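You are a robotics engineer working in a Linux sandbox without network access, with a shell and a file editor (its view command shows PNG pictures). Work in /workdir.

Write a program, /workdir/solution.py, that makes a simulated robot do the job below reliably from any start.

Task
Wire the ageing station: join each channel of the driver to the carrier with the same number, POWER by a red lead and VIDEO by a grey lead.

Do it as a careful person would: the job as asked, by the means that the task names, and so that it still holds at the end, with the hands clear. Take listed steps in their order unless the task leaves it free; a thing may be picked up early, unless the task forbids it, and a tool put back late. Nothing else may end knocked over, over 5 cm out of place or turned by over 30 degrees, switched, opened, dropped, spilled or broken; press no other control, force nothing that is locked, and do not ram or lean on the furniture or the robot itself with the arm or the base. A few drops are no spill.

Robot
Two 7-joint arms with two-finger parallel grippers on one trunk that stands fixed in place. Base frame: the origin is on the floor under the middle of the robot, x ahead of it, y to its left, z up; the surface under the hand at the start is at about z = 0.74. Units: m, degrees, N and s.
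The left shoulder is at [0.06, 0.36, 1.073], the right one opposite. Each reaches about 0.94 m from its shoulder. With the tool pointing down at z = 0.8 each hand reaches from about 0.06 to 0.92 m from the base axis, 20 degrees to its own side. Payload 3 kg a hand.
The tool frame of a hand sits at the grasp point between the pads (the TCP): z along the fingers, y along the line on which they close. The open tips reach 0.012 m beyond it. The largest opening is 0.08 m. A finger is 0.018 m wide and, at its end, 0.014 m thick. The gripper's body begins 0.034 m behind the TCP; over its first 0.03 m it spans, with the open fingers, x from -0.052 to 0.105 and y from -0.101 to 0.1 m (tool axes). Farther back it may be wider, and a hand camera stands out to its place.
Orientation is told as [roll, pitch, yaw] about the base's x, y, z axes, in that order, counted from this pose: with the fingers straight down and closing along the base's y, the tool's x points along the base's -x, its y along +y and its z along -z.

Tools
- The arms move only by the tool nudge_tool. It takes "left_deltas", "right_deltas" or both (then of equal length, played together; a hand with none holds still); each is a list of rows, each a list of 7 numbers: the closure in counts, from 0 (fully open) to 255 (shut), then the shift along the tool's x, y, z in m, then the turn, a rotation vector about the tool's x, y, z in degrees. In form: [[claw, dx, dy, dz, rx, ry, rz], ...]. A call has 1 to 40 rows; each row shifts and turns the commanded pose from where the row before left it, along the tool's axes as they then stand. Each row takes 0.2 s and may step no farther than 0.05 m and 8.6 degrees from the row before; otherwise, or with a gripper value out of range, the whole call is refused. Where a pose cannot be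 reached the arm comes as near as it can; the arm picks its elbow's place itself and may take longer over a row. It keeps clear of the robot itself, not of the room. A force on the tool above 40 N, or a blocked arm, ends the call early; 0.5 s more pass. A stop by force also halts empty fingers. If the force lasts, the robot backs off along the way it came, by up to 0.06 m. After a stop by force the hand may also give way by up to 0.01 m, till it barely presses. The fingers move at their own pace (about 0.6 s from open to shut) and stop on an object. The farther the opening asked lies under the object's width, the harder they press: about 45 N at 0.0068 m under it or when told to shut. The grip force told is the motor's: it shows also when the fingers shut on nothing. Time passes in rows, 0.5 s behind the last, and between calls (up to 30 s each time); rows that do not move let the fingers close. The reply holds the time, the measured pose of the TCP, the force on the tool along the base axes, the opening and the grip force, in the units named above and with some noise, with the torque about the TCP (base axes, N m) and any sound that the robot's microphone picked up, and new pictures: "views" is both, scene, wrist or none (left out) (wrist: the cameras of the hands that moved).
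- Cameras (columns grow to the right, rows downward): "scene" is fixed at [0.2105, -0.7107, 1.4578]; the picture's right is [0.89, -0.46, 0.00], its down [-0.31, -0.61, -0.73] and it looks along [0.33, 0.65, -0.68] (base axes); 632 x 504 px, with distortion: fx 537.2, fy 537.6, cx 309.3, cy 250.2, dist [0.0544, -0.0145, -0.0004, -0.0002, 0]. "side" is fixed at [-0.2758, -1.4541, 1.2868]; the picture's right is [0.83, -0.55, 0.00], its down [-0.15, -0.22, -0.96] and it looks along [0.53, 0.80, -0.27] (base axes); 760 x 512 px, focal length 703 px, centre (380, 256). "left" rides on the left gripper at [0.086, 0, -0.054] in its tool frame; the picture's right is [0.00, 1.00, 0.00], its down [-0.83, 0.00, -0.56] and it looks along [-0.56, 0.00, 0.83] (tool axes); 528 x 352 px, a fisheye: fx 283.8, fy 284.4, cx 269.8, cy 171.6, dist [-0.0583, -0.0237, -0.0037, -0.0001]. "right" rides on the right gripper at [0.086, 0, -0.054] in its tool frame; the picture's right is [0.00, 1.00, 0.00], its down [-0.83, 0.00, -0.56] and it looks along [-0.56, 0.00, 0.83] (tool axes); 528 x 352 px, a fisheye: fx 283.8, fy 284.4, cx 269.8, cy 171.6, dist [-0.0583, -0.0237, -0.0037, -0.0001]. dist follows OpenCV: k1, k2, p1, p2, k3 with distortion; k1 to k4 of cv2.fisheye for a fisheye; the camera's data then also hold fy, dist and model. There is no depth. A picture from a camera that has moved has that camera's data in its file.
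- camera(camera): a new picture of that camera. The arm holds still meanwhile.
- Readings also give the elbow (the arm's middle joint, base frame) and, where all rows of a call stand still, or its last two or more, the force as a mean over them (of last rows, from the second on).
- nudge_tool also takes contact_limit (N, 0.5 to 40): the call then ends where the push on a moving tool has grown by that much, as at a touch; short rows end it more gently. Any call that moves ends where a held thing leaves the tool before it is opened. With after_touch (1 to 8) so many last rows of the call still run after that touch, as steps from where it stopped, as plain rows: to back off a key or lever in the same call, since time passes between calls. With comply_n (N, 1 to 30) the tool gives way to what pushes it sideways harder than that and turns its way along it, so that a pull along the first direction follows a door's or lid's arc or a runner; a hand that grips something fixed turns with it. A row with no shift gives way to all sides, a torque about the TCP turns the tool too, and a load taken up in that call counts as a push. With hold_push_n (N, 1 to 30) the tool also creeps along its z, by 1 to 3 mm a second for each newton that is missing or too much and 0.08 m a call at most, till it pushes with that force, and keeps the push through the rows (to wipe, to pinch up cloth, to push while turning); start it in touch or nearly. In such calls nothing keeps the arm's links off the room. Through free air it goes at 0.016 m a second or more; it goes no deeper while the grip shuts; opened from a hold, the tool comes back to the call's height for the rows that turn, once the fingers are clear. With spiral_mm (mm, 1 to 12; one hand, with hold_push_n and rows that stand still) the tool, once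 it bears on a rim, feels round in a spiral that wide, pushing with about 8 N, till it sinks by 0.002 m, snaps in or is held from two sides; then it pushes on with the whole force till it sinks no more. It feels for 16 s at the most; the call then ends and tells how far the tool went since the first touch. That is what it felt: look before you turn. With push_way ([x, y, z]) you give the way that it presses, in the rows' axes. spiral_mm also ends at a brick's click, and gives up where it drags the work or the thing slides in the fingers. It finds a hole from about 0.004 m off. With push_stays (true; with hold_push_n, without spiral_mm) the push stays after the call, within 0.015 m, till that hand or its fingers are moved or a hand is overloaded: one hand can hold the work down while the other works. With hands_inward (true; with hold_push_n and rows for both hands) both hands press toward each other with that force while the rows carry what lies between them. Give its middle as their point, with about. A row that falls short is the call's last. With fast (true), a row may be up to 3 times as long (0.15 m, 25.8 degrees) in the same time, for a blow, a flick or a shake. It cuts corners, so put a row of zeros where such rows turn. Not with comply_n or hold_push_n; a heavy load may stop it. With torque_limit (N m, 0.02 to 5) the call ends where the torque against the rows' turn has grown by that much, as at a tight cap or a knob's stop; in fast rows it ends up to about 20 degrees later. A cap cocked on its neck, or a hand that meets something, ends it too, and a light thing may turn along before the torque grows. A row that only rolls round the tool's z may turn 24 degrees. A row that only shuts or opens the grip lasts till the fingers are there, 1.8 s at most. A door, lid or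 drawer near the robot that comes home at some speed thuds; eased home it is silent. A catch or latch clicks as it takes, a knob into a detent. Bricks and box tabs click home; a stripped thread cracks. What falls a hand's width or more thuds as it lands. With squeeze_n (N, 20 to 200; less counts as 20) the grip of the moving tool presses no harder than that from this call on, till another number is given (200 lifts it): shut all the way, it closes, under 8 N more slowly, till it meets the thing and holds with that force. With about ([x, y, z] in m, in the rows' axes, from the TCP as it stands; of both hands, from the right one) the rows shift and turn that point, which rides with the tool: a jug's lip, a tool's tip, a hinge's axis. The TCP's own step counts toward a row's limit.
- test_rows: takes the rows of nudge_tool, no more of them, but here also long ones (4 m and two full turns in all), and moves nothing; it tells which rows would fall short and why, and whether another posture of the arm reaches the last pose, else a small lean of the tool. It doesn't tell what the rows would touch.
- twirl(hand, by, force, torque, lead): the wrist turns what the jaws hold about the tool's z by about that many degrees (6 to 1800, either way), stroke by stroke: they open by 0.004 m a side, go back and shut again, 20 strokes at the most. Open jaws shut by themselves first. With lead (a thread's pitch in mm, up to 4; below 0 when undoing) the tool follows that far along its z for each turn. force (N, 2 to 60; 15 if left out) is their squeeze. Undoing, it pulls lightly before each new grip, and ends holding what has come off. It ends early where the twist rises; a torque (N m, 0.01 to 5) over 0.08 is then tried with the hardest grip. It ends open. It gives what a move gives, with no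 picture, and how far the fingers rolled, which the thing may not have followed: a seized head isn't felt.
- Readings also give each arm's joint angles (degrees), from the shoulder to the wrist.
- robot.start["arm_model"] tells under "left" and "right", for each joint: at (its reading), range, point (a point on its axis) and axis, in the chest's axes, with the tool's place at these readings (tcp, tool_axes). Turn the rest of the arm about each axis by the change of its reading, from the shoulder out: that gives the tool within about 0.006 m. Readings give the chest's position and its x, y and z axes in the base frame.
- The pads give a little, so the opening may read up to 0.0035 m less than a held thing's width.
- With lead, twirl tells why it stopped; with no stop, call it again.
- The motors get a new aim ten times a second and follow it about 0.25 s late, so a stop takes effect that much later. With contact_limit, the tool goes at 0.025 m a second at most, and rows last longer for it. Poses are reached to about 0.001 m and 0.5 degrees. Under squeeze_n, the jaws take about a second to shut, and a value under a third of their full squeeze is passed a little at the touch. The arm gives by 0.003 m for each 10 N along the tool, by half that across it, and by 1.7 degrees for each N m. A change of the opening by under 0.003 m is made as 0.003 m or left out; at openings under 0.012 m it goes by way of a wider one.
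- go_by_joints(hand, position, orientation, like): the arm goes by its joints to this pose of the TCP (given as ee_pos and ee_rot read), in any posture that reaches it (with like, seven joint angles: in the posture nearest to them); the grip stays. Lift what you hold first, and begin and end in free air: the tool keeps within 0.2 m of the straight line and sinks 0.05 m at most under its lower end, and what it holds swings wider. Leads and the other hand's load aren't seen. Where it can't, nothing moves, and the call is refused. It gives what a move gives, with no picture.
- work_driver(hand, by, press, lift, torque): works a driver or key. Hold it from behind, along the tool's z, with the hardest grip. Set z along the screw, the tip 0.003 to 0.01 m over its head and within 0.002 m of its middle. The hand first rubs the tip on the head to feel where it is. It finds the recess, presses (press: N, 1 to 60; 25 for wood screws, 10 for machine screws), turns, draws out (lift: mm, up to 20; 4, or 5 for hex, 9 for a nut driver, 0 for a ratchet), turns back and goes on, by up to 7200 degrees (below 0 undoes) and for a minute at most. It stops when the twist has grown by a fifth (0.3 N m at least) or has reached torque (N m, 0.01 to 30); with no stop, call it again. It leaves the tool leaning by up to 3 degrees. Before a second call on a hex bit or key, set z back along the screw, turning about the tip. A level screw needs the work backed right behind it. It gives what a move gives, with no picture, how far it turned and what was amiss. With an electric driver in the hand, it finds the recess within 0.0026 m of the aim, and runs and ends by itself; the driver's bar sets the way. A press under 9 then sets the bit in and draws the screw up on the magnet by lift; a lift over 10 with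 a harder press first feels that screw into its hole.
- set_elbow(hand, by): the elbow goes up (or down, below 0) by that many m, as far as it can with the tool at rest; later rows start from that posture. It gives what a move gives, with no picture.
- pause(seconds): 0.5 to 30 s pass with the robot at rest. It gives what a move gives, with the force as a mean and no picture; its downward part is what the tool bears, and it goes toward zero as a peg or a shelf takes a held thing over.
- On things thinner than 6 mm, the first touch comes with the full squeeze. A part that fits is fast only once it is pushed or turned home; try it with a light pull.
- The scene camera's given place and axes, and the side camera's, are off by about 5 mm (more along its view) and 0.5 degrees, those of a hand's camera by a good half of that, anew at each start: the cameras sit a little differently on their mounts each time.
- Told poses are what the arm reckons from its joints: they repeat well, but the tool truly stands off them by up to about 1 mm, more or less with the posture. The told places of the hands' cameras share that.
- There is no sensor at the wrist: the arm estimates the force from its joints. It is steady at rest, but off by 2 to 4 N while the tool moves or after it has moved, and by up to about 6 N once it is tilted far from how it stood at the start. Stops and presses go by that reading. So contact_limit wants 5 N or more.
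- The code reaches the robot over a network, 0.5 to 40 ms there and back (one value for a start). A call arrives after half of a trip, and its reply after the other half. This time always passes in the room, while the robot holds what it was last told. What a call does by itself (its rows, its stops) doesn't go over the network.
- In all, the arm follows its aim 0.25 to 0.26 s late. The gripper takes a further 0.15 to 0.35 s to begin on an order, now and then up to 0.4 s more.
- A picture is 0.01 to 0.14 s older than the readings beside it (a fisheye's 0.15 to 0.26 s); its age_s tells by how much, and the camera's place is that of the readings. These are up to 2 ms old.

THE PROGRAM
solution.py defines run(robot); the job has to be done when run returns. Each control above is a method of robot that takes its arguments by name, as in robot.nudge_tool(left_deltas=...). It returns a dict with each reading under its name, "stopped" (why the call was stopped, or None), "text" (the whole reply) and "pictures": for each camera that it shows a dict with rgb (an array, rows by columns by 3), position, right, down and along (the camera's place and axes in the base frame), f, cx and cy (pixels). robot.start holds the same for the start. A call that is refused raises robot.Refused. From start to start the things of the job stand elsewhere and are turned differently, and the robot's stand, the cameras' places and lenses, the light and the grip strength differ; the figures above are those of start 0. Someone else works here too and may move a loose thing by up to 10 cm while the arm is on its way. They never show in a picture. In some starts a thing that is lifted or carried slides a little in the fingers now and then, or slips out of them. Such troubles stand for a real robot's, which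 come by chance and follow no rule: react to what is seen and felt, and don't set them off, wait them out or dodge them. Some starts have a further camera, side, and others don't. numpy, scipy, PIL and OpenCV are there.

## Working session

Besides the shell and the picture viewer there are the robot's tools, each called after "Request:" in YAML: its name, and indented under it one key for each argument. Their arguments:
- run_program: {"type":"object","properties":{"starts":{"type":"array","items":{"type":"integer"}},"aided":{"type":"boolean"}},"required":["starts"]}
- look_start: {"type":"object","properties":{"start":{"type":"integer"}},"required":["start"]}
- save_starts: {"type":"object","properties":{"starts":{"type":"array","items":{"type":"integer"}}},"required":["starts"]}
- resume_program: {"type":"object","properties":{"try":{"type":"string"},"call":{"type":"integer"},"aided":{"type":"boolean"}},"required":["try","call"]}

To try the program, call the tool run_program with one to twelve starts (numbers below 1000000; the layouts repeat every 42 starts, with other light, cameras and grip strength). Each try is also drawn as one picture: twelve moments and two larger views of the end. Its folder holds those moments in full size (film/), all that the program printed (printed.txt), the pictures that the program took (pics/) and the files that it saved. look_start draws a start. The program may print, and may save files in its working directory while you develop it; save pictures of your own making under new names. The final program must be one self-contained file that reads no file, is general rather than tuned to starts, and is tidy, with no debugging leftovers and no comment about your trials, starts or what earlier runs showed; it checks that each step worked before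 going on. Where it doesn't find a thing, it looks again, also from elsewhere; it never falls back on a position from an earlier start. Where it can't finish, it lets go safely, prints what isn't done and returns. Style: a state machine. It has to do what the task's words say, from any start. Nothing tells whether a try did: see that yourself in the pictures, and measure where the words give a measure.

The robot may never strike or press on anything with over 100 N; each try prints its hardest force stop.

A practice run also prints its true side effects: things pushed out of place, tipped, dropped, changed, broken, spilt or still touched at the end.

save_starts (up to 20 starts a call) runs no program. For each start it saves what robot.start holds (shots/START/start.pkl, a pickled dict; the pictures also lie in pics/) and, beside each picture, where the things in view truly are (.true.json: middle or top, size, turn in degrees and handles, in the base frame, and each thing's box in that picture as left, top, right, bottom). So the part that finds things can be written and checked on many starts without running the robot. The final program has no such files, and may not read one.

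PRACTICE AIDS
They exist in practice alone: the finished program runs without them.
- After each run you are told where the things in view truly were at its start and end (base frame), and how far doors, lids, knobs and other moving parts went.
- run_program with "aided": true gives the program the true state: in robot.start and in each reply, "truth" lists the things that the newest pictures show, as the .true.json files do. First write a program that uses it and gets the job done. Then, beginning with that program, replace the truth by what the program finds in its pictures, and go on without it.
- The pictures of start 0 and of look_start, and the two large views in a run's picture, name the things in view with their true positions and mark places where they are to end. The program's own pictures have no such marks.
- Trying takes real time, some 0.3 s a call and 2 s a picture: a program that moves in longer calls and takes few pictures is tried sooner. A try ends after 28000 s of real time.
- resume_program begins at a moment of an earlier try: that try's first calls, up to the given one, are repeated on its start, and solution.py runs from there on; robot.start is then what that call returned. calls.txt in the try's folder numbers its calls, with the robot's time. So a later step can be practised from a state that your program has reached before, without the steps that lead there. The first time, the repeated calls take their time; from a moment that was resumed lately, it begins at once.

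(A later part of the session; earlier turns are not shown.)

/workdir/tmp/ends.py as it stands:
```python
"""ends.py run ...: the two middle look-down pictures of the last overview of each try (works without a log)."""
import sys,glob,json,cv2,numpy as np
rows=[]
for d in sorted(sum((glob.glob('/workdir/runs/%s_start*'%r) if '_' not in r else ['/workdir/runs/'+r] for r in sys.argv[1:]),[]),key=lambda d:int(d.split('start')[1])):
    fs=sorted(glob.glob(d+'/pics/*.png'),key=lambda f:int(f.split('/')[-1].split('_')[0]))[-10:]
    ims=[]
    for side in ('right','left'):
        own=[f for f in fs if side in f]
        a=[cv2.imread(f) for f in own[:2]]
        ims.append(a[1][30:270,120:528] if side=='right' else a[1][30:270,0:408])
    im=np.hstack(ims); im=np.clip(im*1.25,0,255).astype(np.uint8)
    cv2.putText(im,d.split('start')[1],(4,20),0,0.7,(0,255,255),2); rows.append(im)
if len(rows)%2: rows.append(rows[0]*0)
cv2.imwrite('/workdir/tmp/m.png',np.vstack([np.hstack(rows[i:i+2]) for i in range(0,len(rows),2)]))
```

Request:
run_program:
  starts: [248,431191,397534,542990,647672,95205,680215,513085,525281,436239,238]

```text
start 248: the program ran to its end; ended at 1288 s after 800 calls; force stops 0; side effects: none; picture: runs/034_start248/film.png
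truly, at the start (base frame, m): red lead middle [0.572, 0.373, 0.743]; red plug middle [0.673, 0.34, 0.746], turned -121.0 degrees; red plug middle [0.649, 0.301, 0.746], turned -121.0 degrees; red lead middle [0.486, 0.093, 0.743]; red plug middle [0.588, 0.12, 0.746], turned -88.0 degrees; red plug middle [0.59, 0.074, 0.746], turned -88.0 degrees; red lead middle [0.525, -0.076, 0.743]; red plug middle [0.629, -0.054, 0.746], turned -91.0 degrees; red plug middle [0.628, -0.101, 0.746], turned -91.0 degrees; red lead middle [0.473, -0.176, 0.743]; red plug middle [0.578, -0.164, 0.746], turned -96.0 degrees; red plug middle [0.573, -0.21, 0.746], turned -96.0 degrees; grey lead middle [0.573, 0.184, 0.743]; grey plug middle [0.672, 0.226, 0.746], turned -79.0 degrees; grey plug middle [0.681, 0.181, 0.746], turned -79.0 degrees; grey lead middle [0.542, -0.007, 0.743]
truly, at the end (base frame, m): red lead middle [0.643, 0.19, 0.762]; red plug middle [0.729, 0.303, 0.776], turned -89.0 degrees; red plug middle [0.729, 0.085, 0.776], turned -91.0 degrees; red lead middle [0.634, 0.111, 0.761]; red plug middle [0.729, 0.194, 0.776], turned -89.0 degrees; red plug middle [0.728, 0.026, 0.776], turned -93.0 degrees; red lead middle [0.633, -0.112, 0.758]; red plug middle [0.728, -0.035, 0.776], turned -91.0 degrees; red plug middle [0.728, -0.19, 0.775], turned -90.0 degrees; red lead middle [0.641, -0.196, 0.759]; red plug middle [0.728, -0.094, 0.776], turned -92.0 degrees; red plug middle [0.728, -0.3, 0.776], turned -92.0 degrees; grey lead middle [0.643, 0.165, 0.76]; grey plug middle [0.73, 0.26, 0.776], turned -90.0 degrees; grey plug middle [0.73, 0.055, 0.776], turned -91.0 degrees; grey lead middle [0.633, 0.073, 0.761]
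16 of 16 plugs are home.

start 431191: the program ran to its end; ended at 1180 s after 761 calls; force stops 0; side effects: none; picture: runs/034_start431191/film.png
truly, at the start (base frame, m): red lead middle [0.632, 0.376, 0.743]; red plug middle [0.731, 0.338, 0.746], turned -123.0 degrees; red plug middle [0.706, 0.3, 0.746], turned -123.0 degrees; red lead middle [0.576, 0.074, 0.744]; red plug middle [0.682, 0.1, 0.746], turned -88.0 degrees; red plug middle [0.675, 0.065, 0.746], turned -79.0 degrees; red lead middle [0.579, -0.098, 0.744]; red plug middle [0.684, -0.082, 0.746], turned -93.0 degrees; red plug middle [0.681, -0.128, 0.746], turned -98.0 degrees; red lead middle [0.533, -0.302, 0.743]; red plug middle [0.634, -0.269, 0.746], turned -85.0 degrees; red plug middle [0.638, -0.315, 0.746], turned -85.0 degrees; grey lead middle [0.565, 0.173, 0.743]; grey plug middle [0.672, 0.182, 0.746], turned -97.0 degrees; grey plug middle [0.666, 0.137, 0.746], turned -97.0 degrees; grey lead middle [0.593, 0.022, 0.744]
truly, at the end (base frame, m): red lead middle [0.693, 0.144, 0.764]; red plug middle [0.779, 0.254, 0.776], turned -90.0 degrees; red plug middle [0.779, 0.035, 0.776], turned -91.0 degrees; red lead middle [0.685, 0.058, 0.759]; red plug middle [0.779, 0.144, 0.776], turned -90.0 degrees; red plug middle [0.778, -0.026, 0.776], turned -88.0 degrees; red lead middle [0.684, -0.16, 0.759]; red plug middle [0.778, -0.084, 0.776], turned -93.0 degrees; red plug middle [0.778, -0.24, 0.776], turned -89.0 degrees; red lead middle [0.691, -0.247, 0.761]; red plug middle [0.779, -0.145, 0.776], turned -90.0 degrees; red plug middle [0.779, -0.35, 0.776], turned -91.0 degrees; grey lead middle [0.69, 0.108, 0.763]; grey plug middle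 [0.78, 0.21, 0.776], turned -90.0 degrees; grey plug middle [0.78, 0.005, 0.776], turned -90.0 degrees; grey lead middle [0.683, 0.023, 0.76]
16 of 16 plugs are home.

start 397534: the program ran to its end; ended at 1093 s after 681 calls; force stops 0; side effects: none; picture: runs/034_start397534/film.png
truly, at the start (base frame, m): red lead middle [0.588, 0.172, 0.743]; red plug middle [0.664, 0.246, 0.746], turned -58.0 degrees; red plug middle [0.688, 0.207, 0.746], turned -60.0 degrees; red lead middle [0.556, 0.011, 0.743]; red plug middle [0.66, 0.031, 0.746], turned -92.0 degrees; red plug middle [0.659, -0.015, 0.746], turned -92.0 degrees; red lead middle [0.535, -0.129, 0.743]; red plug middle [0.641, -0.134, 0.746], turned -105.0 degrees; red plug middle [0.629, -0.178, 0.746], turned -105.0 degrees; red lead middle [0.467, -0.313, 0.743]; red plug middle [0.573, -0.318, 0.746], turned -106.0 degrees; red plug middle [0.561, -0.362, 0.746], turned -106.0 degrees; grey lead middle [0.508, 0.1, 0.744]; grey plug middle [0.609, 0.138, 0.746], turned -83.0 degrees; grey plug middle [0.615, 0.092, 0.746], turned -82.0 degrees; grey lead middle [0.556, -0.062, 0.743]
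truly, at the end (base frame, m): red lead middle [0.643, 0.094, 0.764]; red plug middle [0.729, 0.204, 0.776], turned -90.0 degrees; red plug middle [0.729, -0.015, 0.776], turned -90.0 degrees; red lead middle [0.635, -0.203, 0.762]; red plug middle [0.729, -0.135, 0.776], turned -90.0 degrees; red plug middle [0.729, -0.29, 0.776], turned -90.0 degrees; red lead middle [0.636, -0.001, 0.759]; red plug middle [0.729, 0.094, 0.776], turned -90.0 degrees; red plug middle [0.729, -0.075, 0.776], turned -90.0 degrees; red lead middle [0.641, -0.297, 0.761]; red plug middle [0.729, -0.195, 0.776], turned -90.0 degrees; red plug middle [0.729, -0.4, 0.776], turned -91.0 degrees; grey lead middle [0.64, 0.057, 0.762]; grey plug middle [0.73, 0.16, 0.776], turned -90.0 degrees; grey plug middle [0.73, -0.045, 0.776], turned -89.0 degrees; grey lead middle [0.633, -0.022, 0.759]
16 of 16 plugs are home.

start 542990: the program ran to its end; ended at 1093 s after 703 calls; force stops 0; side effects: none; picture: runs/034_start542990/film.png
truly, at the start (base frame, m): red lead middle [0.477, 0.283, 0.743]; red plug middle [0.57, 0.333, 0.746], turned -75.0 degrees; red plug middle [0.583, 0.289, 0.746], turned -75.0 degrees; red lead middle [0.444, 0.093, 0.743]; red plug middle [0.55, 0.083, 0.746], turned -108.0 degrees; red plug middle [0.536, 0.04, 0.746], turned -108.0 degrees; red lead middle [0.458, -0.141, 0.744]; red plug middle [0.554, -0.095, 0.746], turned -76.0 degrees; red plug middle [0.564, -0.14, 0.746], turned -78.0 degrees; red lead middle [0.45, -0.344, 0.743]; red plug middle [0.541, -0.291, 0.746], turned -72.0 degrees; red plug middle [0.556, -0.335, 0.746], turned -72.0 degrees; grey lead middle [0.38, 0.199, 0.743]; grey plug middle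 [0.486, 0.18, 0.746], turned -113.0 degrees; grey plug middle [0.469, 0.138, 0.746], turned -113.0 degrees; grey lead middle [0.434, -0.037, 0.743]
truly, at the end (base frame, m): red lead middle [0.543, 0.144, 0.764]; red plug middle [0.629, 0.254, 0.776], turned -90.0 degrees; red plug middle [0.629, 0.035, 0.776], turned -91.0 degrees; red lead middle [0.535, 0.059, 0.759]; red plug middle [0.629, 0.144, 0.776], turned -90.0 degrees; red plug middle [0.628, -0.026, 0.776], turned -88.0 degrees; red lead middle [0.542, -0.183, 0.761]; red plug middle [0.628, -0.085, 0.776], turned -91.0 degrees; red plug middle [0.629, -0.24, 0.776], turned -90.0 degrees; red lead middle [0.546, -0.263, 0.761]; red plug middle [0.628, -0.146, 0.776], turned -87.0 degrees; red plug middle [0.629, -0.35, 0.776], turned -90.0 degrees; grey lead middle [0.54, 0.108, 0.762]; grey plug middle [0.63, 0.21, 0.776], turned -90.0 degrees; grey plug middle [0.63, 0.005, 0.776], turned -90.0 degrees; grey lead middle [0.533, 0.022, 0.76]
16 of 16 plugs are home.

start 647672: the program ran to its end; ended at 1046 s after 682 calls; force stops 0; side effects: none; picture: runs/034_start647672/film.png
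truly, at the start (base frame, m): red lead middle [0.563, 0.298, 0.743]; red plug middle [0.669, 0.296, 0.746], turned -104.0 degrees; red plug middle [0.658, 0.251, 0.746], turned -104.0 degrees; red lead middle [0.57, 0.062, 0.743]; red plug middle [0.671, 0.092, 0.746], turned -83.0 degrees; red plug middle [0.675, 0.047, 0.746], turned -88.0 degrees; red lead middle [0.594, -0.107, 0.747]; red plug middle [0.698, -0.088, 0.746], turned -95.0 degrees; red plug middle [0.695, -0.133, 0.746], turned -95.0 degrees; red lead middle [0.546, -0.336, 0.743]; red plug middle [0.643, -0.3, 0.746], turned -79.0 degrees; red plug middle [0.652, -0.341, 0.746], turned -85.0 degrees; grey lead middle [0.566, 0.127, 0.743]; grey plug middle [0.663, 0.174, 0.746], turned -75.0 degrees; grey plug middle [0.673, 0.129, 0.746], turned -78.0 degrees; grey lead middle [0.51, -0.073, 0.743]
truly, at the end (base frame, m): red lead middle [0.643, 0.144, 0.764]; red plug middle [0.729, 0.254, 0.776], turned -90.0 degrees; red plug middle [0.729, 0.035, 0.776], turned -91.0 degrees; red lead middle [0.638, 0.07, 0.76]; red plug middle [0.729, 0.144, 0.776], turned -90.0 degrees; red plug middle [0.729, -0.024, 0.776], turned -92.0 degrees; red lead middle [0.633, -0.158, 0.763]; red plug middle [0.728, -0.085, 0.776], turned -91.0 degrees; red plug middle [0.729, -0.24, 0.776], turned -90.0 degrees; red lead middle [0.64, -0.246, 0.762]; red plug middle [0.729, -0.145, 0.776], turned -91.0 degrees; red plug middle [0.729, -0.35, 0.776], turned -90.0 degrees; grey lead middle [0.641, 0.101, 0.762]; grey plug middle [0.73, 0.21, 0.776], turned -90.0 degrees; grey plug middle [0.73, 0.005, 0.776], turned -90.0 degrees; grey lead middle [0.632, 0.023, 0.763]
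16 of 16 plugs are home.

start 95205: the program ran to its end; ended at 1184 s after 747 calls; force stops 0; side effects: none; picture: runs/034_start95205/film.png
truly, at the start (base frame, m): red lead middle [0.518, 0.389, 0.743]; red plug middle [0.622, 0.368, 0.746], turned -114.0 degrees; red plug middle [0.604, 0.326, 0.746], turned -114.0 degrees; red lead middle [0.419, 0.11, 0.744]; red plug middle [0.525, 0.13, 0.746], turned -91.0 degrees; red plug middle [0.52, 0.083, 0.746], turned -89.0 degrees; red lead middle [0.456, -0.113, 0.743]; red plug middle [0.538, -0.045, 0.746], turned -63.0 degrees; red plug middle [0.559, -0.086, 0.746], turned -63.0 degrees; red lead middle [0.361, -0.209, 0.742]; red plug middle [0.465, -0.207, 0.746], turned -104.0 degrees; red plug middle [0.458, -0.256, 0.746], turned -104.0 degrees; grey lead middle [0.429, 0.142, 0.743]; grey plug middle [0.502, 0.221, 0.746], turned -55.0 degrees; grey plug middle [0.529, 0.183, 0.746], turned -55.0 degrees; grey lead middle [0.492, 0.044, 0.743]
truly, at the end (base frame, m): red lead middle [0.543, 0.194, 0.764]; red plug middle [0.629, 0.304, 0.776], turned -90.0 degrees; red plug middle [0.629, 0.085, 0.776], turned -91.0 degrees; red lead middle [0.535, 0.109, 0.759]; red plug middle [0.629, 0.194, 0.776], turned -90.0 degrees; red plug middle [0.629, 0.025, 0.776], turned -90.0 degrees; red lead middle [0.533, -0.113, 0.759]; red plug middle [0.628, -0.035, 0.775], turned -90.0 degrees; red plug middle [0.629, -0.19, 0.776], turned -90.0 degrees; red lead middle [0.541, -0.204, 0.76]; red plug middle [0.628, -0.096, 0.776], turned -89.0 degrees; red plug middle [0.628, -0.3, 0.776], turned -91.0 degrees; grey lead middle [0.54, 0.157, 0.762]; grey plug middle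 [0.631, 0.26, 0.776], turned -90.0 degrees; grey plug middle [0.63, 0.055, 0.776], turned -91.0 degrees; grey lead middle [0.534, 0.066, 0.759]
16 of 16 plugs are home.

start 680215: the program ran to its end; ended at 1849 s after 1078 calls; force stops 2, the hardest at 40 N; side effects: none; picture: runs/034_start680215/film.png
truly, at the start (base frame, m): red lead middle [0.745, 0.332, 0.743]; red plug middle [0.848, 0.356, 0.746], turned -89.0 degrees; red plug middle [0.849, 0.31, 0.746], turned -89.0 degrees; red lead middle [0.58, 0.125, 0.743]; red plug middle [0.684, 0.109, 0.746], turned -110.0 degrees; red plug middle [0.667, 0.065, 0.746], turned -108.0 degrees; red lead middle [0.644, -0.157, 0.744]; red plug middle [0.739, -0.11, 0.746], turned -79.0 degrees; red plug middle [0.747, -0.155, 0.746], turned -79.0 degrees; red lead middle [0.584, -0.369, 0.743]; red plug middle [0.666, -0.301, 0.746], turned -63.0 degrees; red plug middle [0.687, -0.342, 0.746], turned -63.0 degrees; grey lead middle [0.575, 0.156, 0.745]; grey plug middle [0.676, 0.2, 0.746], turned -77.0 degrees; grey plug middle [0.681, 0.153, 0.746], turned -78.0 degrees; grey lead middle [0.592, -0.066, 0.743]
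truly, at the end (base frame, m): red lead middle [0.693, 0.145, 0.763]; red plug middle [0.779, 0.253, 0.776], turned -89.0 degrees; red plug middle [0.779, 0.035, 0.776], turned -91.0 degrees; red lead middle [0.686, 0.06, 0.757]; red plug middle [0.779, 0.144, 0.776], turned -90.0 degrees; red plug middle [0.778, -0.024, 0.776], turned -92.0 degrees; red lead middle [0.704, -0.129, 0.766]; red plug middle [0.778, -0.085, 0.776], turned -92.0 degrees; red plug middle [0.778, -0.24, 0.776], turned 153.0 degrees; red lead middle [0.69, -0.247, 0.764]; red plug middle [0.778, -0.145, 0.776], turned -91.0 degrees; red plug middle [0.779, -0.35, 0.776], turned -90.0 degrees; grey lead middle [0.691, 0.107, 0.761]; grey plug middle [0.78, 0.21, 0.776], turned -90.0 degrees; grey plug middle [0.78, 0.005, 0.776], turned -91.0 degrees; grey lead middle [0.684, -0.2, 0.764]
16 of 16 plugs are home.

start 513085: the program ran to its end; ended at 1073 s after 680 calls; force stops 0; side effects: none; picture: runs/034_start513085/film.png
truly, at the start (base frame, m): red lead middle [0.512, 0.398, 0.742]; red plug middle [0.617, 0.382, 0.746], turned -111.0 degrees; red plug middle [0.6, 0.339, 0.746], turned -111.0 degrees; red lead middle [0.587, 0.198, 0.743]; red plug middle [0.693, 0.201, 0.746], turned -101.0 degrees; red plug middle [0.684, 0.156, 0.746], turned -101.0 degrees; red lead middle [0.585, -0.044, 0.743]; red plug middle [0.686, -0.017, 0.746], turned -83.0 degrees; red plug middle [0.69, -0.054, 0.746], turned -89.0 degrees; red lead middle [0.538, -0.159, 0.743]; red plug middle [0.643, -0.173, 0.746], turned -110.0 degrees; red plug middle [0.627, -0.216, 0.746], turned -110.0 degrees; grey lead middle [0.64, 0.316, 0.743]; grey plug middle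 [0.745, 0.353, 0.746], turned -98.0 degrees; grey plug middle [0.738, 0.308, 0.746], turned -98.0 degrees; grey lead middle [0.627, 0.03, 0.743]
truly, at the end (base frame, m): red lead middle [0.693, 0.244, 0.765]; red plug middle [0.779, 0.354, 0.776], turned -90.0 degrees; red plug middle [0.779, 0.135, 0.776], turned -90.0 degrees; red lead middle [0.685, -0.055, 0.762]; red plug middle [0.779, 0.015, 0.776], turned -90.0 degrees; red plug middle [0.779, -0.14, 0.776], turned -90.0 degrees; red lead middle [0.685, 0.153, 0.761]; red plug middle [0.779, 0.244, 0.776], turned -89.0 degrees; red plug middle [0.778, 0.074, 0.776], turned -88.0 degrees; red lead middle [0.691, -0.147, 0.761]; red plug middle [0.779, -0.045, 0.776], turned -90.0 degrees; red plug middle [0.779, -0.25, 0.776], turned -91.0 degrees; grey lead middle [0.692, 0.201, 0.763]; grey plug middle [0.781, 0.31, 0.776], turned -90.0 degrees; grey plug middle [0.78, 0.105, 0.776], turned -90.0 degrees; grey lead middle [0.683, 0.122, 0.759]
16 of 16 plugs are home.

start 525281: the program ran to its end; ended at 1147 s after 708 calls; force stops 0; side effects: none; picture: runs/034_start525281/film.png
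truly, at the start (base frame, m): red lead middle [0.591, 0.28, 0.743]; red plug middle [0.689, 0.32, 0.746], turned -80.0 degrees; red plug middle [0.697, 0.275, 0.746], turned -80.0 degrees; red lead middle [0.564, 0.079, 0.743]; red plug middle [0.668, 0.098, 0.746], turned -92.0 degrees; red plug middle [0.666, 0.053, 0.746], turned -95.0 degrees; red lead middle [0.573, -0.099, 0.743]; red plug middle [0.677, -0.077, 0.746], turned -88.0 degrees; red plug middle [0.677, -0.123, 0.746], turned -92.0 degrees; red lead middle [0.526, -0.274, 0.743]; red plug middle [0.632, -0.265, 0.746], turned -97.0 degrees; red plug middle [0.626, -0.31, 0.746], turned -97.0 degrees; grey lead middle [0.611, 0.175, 0.743]; grey plug middle [0.71, 0.219, 0.746], turned -77.0 degrees; grey plug middle [0.718, 0.173, 0.746], turned -83.0 degrees; grey lead middle [0.633, -0.023, 0.743]
truly, at the end (base frame, m): red lead middle [0.693, 0.144, 0.764]; red plug middle [0.779, 0.254, 0.776], turned -90.0 degrees; red plug middle [0.779, 0.035, 0.776], turned -90.0 degrees; red lead middle [0.685, 0.06, 0.76]; red plug middle [0.779, 0.144, 0.776], turned -90.0 degrees; red plug middle [0.779, -0.025, 0.776], turned -89.0 degrees; red lead middle [0.682, -0.164, 0.76]; red plug middle [0.779, -0.086, 0.776], turned -88.0 degrees; red plug middle [0.779, -0.24, 0.776], turned -91.0 degrees; red lead middle [0.691, -0.246, 0.761]; red plug middle [0.778, -0.144, 0.776], turned -92.0 degrees; red plug middle [0.779, -0.35, 0.776], turned -91.0 degrees; grey lead middle [0.69, 0.107, 0.762]; grey plug middle [0.78, 0.21, 0.776], turned -90.0 degrees; grey plug middle [0.78, 0.005, 0.776], turned -90.0 degrees; grey lead middle [0.683, 0.022, 0.759]
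16 of 16 plugs are home.

start 436239: the program ran to its end; ended at 1099 s after 698 calls; force stops 0; side effects: none; picture: runs/034_start436239/film.png
truly, at the start (base frame, m): red lead middle [0.548, 0.227, 0.743]; red plug middle [0.625, 0.3, 0.746], turned -59.0 degrees; red plug middle [0.649, 0.261, 0.746], turned -59.0 degrees; red lead middle [0.559, 0.078, 0.743]; red plug middle [0.664, 0.091, 0.746], turned -96.0 degrees; red plug middle [0.66, 0.045, 0.746], turned -96.0 degrees; red lead middle [0.601, -0.129, 0.743]; red plug middle [0.702, -0.097, 0.746], turned -85.0 degrees; red plug middle [0.706, -0.143, 0.746], turned -85.0 degrees; red lead middle [0.587, -0.352, 0.744]; red plug middle [0.676, -0.294, 0.746], turned -68.0 degrees; red plug middle [0.693, -0.336, 0.746], turned -71.0 degrees; grey lead middle [0.631, 0.182, 0.743]; grey plug middle [0.731, 0.221, 0.746], turned -81.0 degrees; grey plug middle [0.738, 0.176, 0.746], turned -81.0 degrees; grey lead middle [0.629, -0.001, 0.743]
truly, at the end (base frame, m): red lead middle [0.693, 0.144, 0.764]; red plug middle [0.779, 0.254, 0.776], turned -90.0 degrees; red plug middle [0.779, 0.035, 0.776], turned -90.0 degrees; red lead middle [0.685, 0.058, 0.758]; red plug middle [0.779, 0.144, 0.776], turned -90.0 degrees; red plug middle [0.778, -0.026, 0.776], turned -87.0 degrees; red lead middle [0.683, -0.164, 0.759]; red plug middle [0.779, -0.086, 0.776], turned -88.0 degrees; red plug middle [0.779, -0.24, 0.776], turned -90.0 degrees; red lead middle [0.691, -0.247, 0.762]; red plug middle [0.779, -0.145, 0.776], turned -91.0 degrees; red plug middle [0.779, -0.35, 0.776], turned -90.0 degrees; grey lead middle [0.69, 0.107, 0.762]; grey plug middle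 [0.78, 0.21, 0.776], turned -90.0 degrees; grey plug middle [0.78, 0.005, 0.776], turned -90.0 degrees; grey lead middle [0.683, 0.022, 0.76]
16 of 16 plugs are home.

start 238: the program ran to its end; ended at 1319 s after 792 calls; force stops 0; side effects: none; picture: runs/034_start238/film.png
truly, at the start (base frame, m): red lead middle [0.515, 0.32, 0.744]; red plug middle [0.606, 0.371, 0.746], turned -75.0 degrees; red plug middle [0.622, 0.328, 0.746], turned -73.0 degrees; red lead middle [0.517, 0.131, 0.743]; red plug middle [0.621, 0.147, 0.746], turned -94.0 degrees; red plug middle [0.618, 0.101, 0.746], turned -94.0 degrees; red lead middle [0.486, -0.018, 0.746]; red plug middle [0.591, -0.047, 0.746], turned -111.0 degrees; red plug middle [0.565, -0.083, 0.746], turned -117.0 degrees; red lead middle [0.488, -0.272, 0.745]; red plug middle [0.585, -0.23, 0.746], turned -77.0 degrees; red plug middle [0.593, -0.274, 0.746], turned -83.0 degrees; grey lead middle [0.539, 0.289, 0.743]; grey plug middle [0.643, 0.26, 0.746], turned -119.0 degrees; grey plug middle [0.62, 0.219, 0.746], turned -115.0 degrees; grey lead middle [0.501, 0.006, 0.743]
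truly, at the end (base frame, m): red lead middle [0.593, 0.136, 0.763]; red plug middle [0.678, 0.195, 0.776], turned -93.0 degrees; red plug middle [0.678, 0.026, 0.776], turned -92.0 degrees; red lead middle [0.598, 0.184, 0.762]; red plug middle [0.679, 0.304, 0.776], turned -90.0 degrees; red plug middle [0.679, 0.085, 0.776], turned -90.0 degrees; red lead middle [0.583, -0.11, 0.759]; red plug middle [0.678, -0.034, 0.776], turned -92.0 degrees; red plug middle [0.679, -0.19, 0.776], turned -91.0 degrees; red lead middle [0.591, -0.204, 0.76]; red plug middle [0.678, -0.096, 0.776], turned -87.0 degrees; red plug middle [0.678, -0.299, 0.776], turned -93.0 degrees; grey lead middle [0.59, 0.159, 0.762]; grey plug middle [0.68, 0.26, 0.776], turned -89.0 degrees; grey plug middle [0.68, 0.055, 0.776], turned -92.0 degrees; grey lead middle [0.583, 0.069, 0.759]
16 of 16 plugs are home.
```

```bash
cd /workdir; python3 tmp/ends.py 034; ls runs/034_start680215 runs/034_start680215/film; cat runs/034_start680215/printed.txt | head
```

```text
runs/034_start680215:
calls.txt
film
film.png
pics
printed.txt
solution.py

runs/034_start680215/film:
00_0s.png
01_53s.png
02_88s.png
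03_174s.png
04_272s.png
05_439s.png
06_616s.png
07_890s.png
08_1058s.png
09_1306s.png
10_1535s.png
11_1849s.png
16 of 16 plugs are home.
```

View /workdir/tmp/m.png

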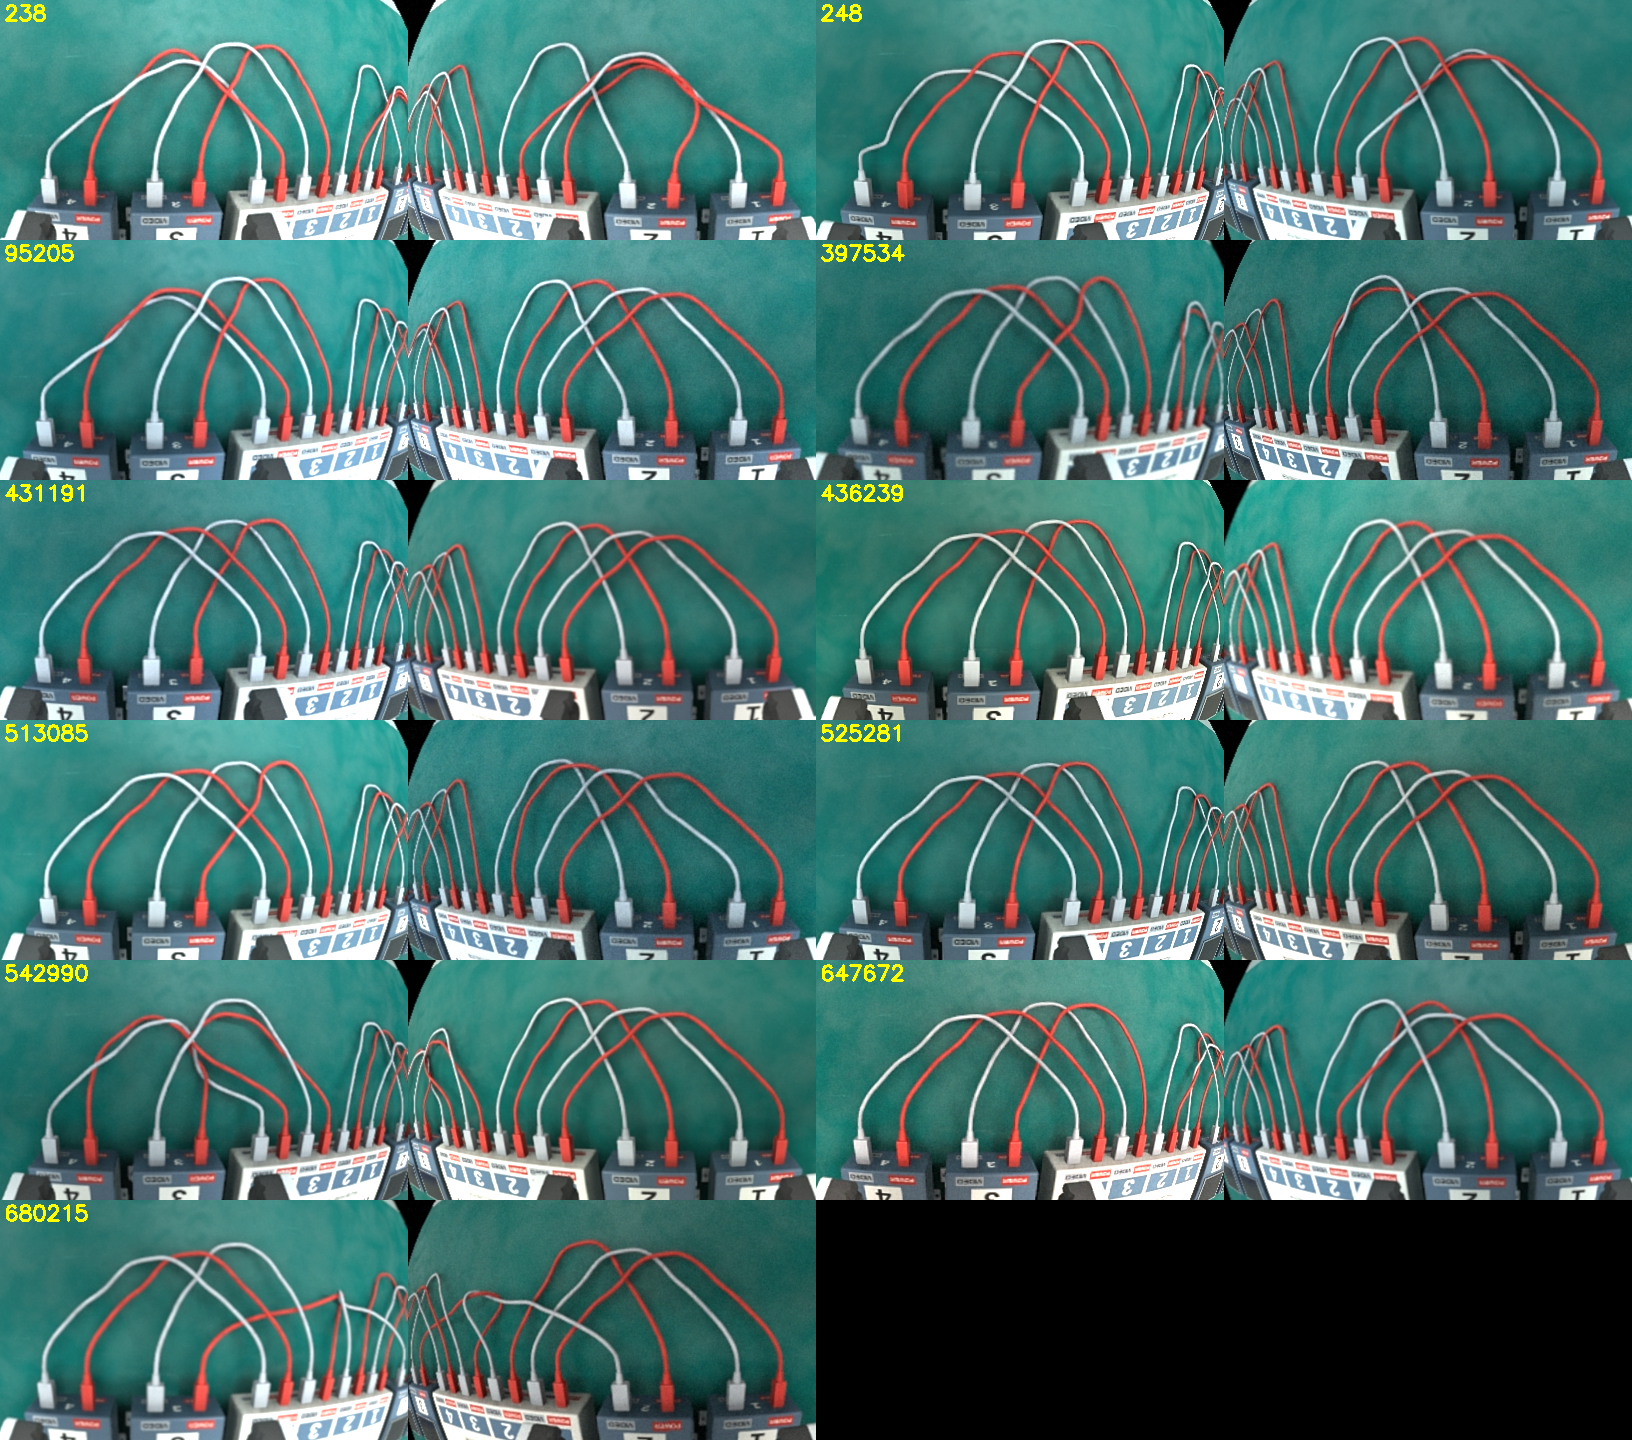

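View /workdir/runs/034_start680215/film.png

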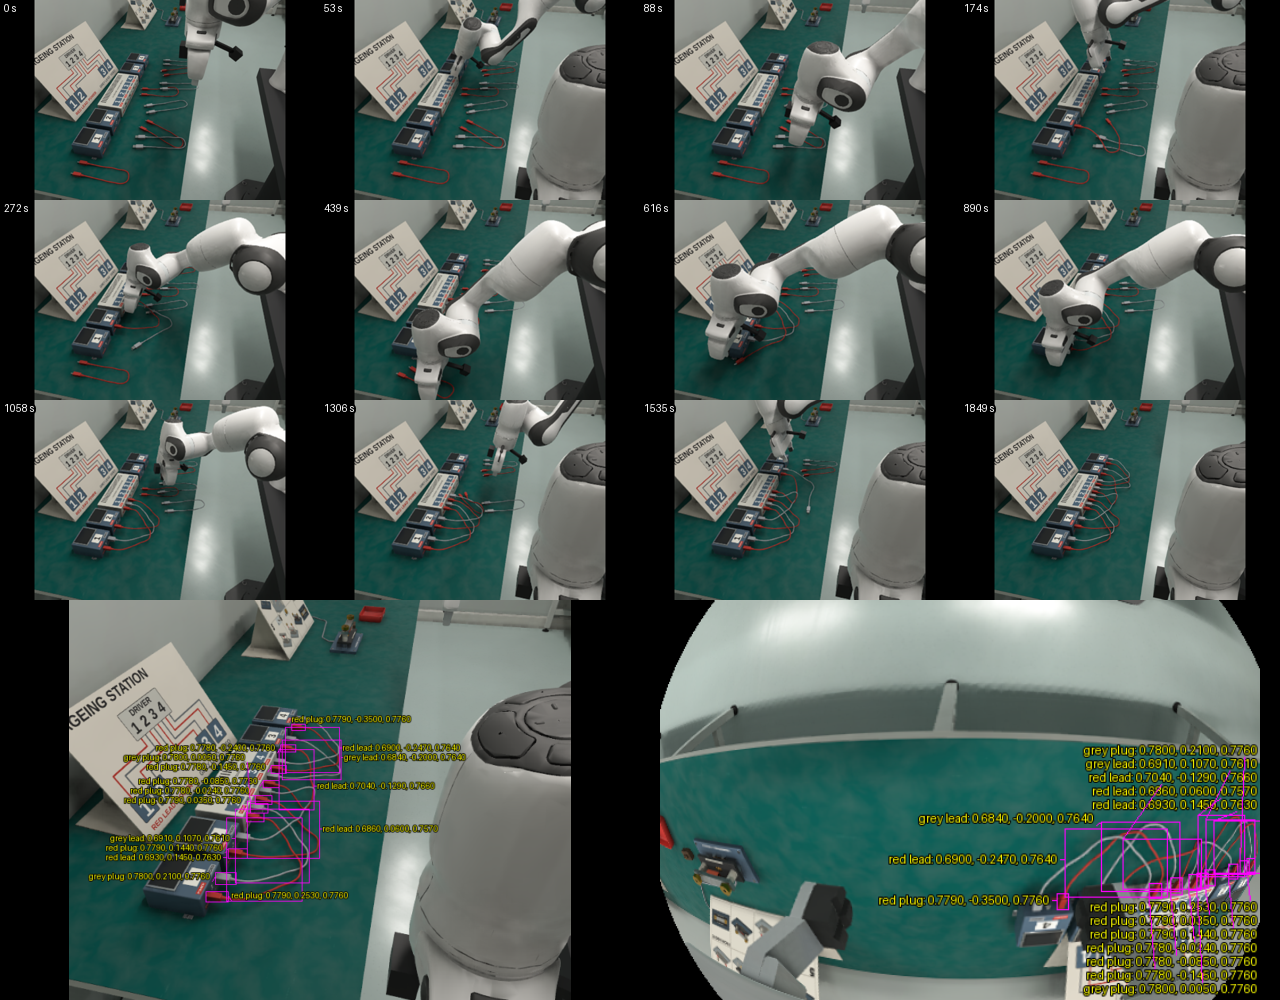

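```bash
cd /workdir; ls runs/034_start680215/pics | grep png | tail -10; python3 - <<'E'
import glob,cv2,numpy as np
fs=sorted(glob.glob('runs/034_start680215/pics/*.png'),key=lambda f:int(f.split('/')[-1].split('_')[0]))[-10:]
r=[f for f in fs if 'right' in f]
ims=[cv2.resize(cv2.imread(f),None,fx=1.6,fy=1.6,interpolation=cv2.INTER_CUBIC) for f in (r[0],r[1],r[3],r[4])]
cv2.imwrite('tmp/m.png',np.vstack([np.hstack(ims[:2]),np.hstack(ims[2:])]))
E
grep -n -i "force\|stop" runs/034_start680215/calls.txt | head; sed -n 1,5p runs/034_start680215/calls.txt
```

```text
901_right.png
906_right.png
930_right.png
933_right.png
936_right.png
939_right.png
966_right.png
970_right.png
973_right.png
976_right.png
1 3.8 s nudge_tool
2 6.5 s nudge_tool
3 7.6 s pause
4 7.6 s camera
5 9.2 s nudge_tool
```

View /workdir/tmp/m.png

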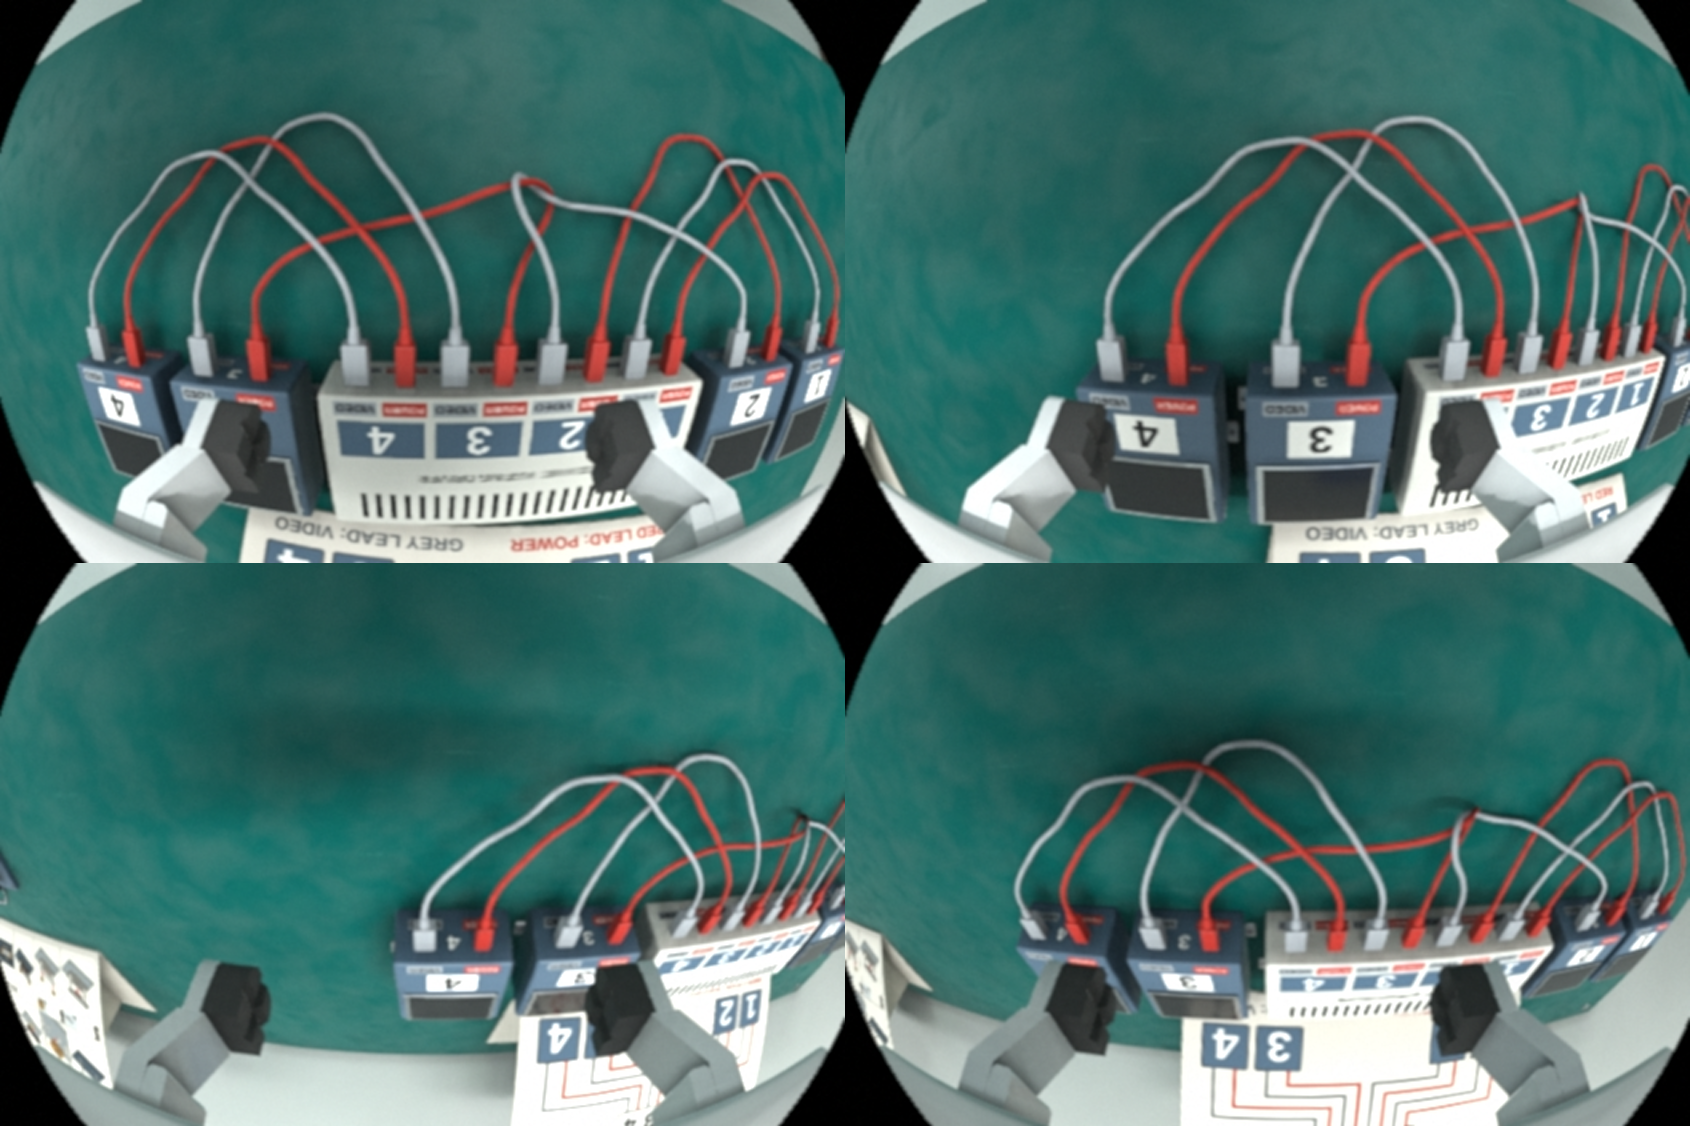

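```bash
cd /workdir; cp solution.py tmp/final_034.py; cp -r src tmp/src_034; python3 -c "
import random
random.seed(7); L=[0,1,2,3,5,6,7,8,9,10,11,12,15,16,17,18,20,21,22,23,24,26,30,31,34,35,36,37,39,40,41]; random.shuffle(L)
s=[42*random.randrange(10,23000)+l for l in L]
for part in (s[:11],s[11:21],s[21:]): print(part,[x%42 for x in part])"
```

```text
[68667, 304678, 64535, 766541, 183706, 398964, 577256, 198942, 744534, 162515, 786123] [39, 10, 23, 41, 40, 6, 8, 30, 0, 17, 9]
[424974, 771487, 939028, 249170, 142228, 800849, 786571, 879697, 258992, 512940] [18, 31, 34, 26, 16, 35, 37, 7, 20, 36]
[134506, 754248, 86817, 777147, 82448, 852307, 283860, 683607, 936815, 732197] [22, 12, 3, 21, 2, 1, 24, 15, 5, 11]
```

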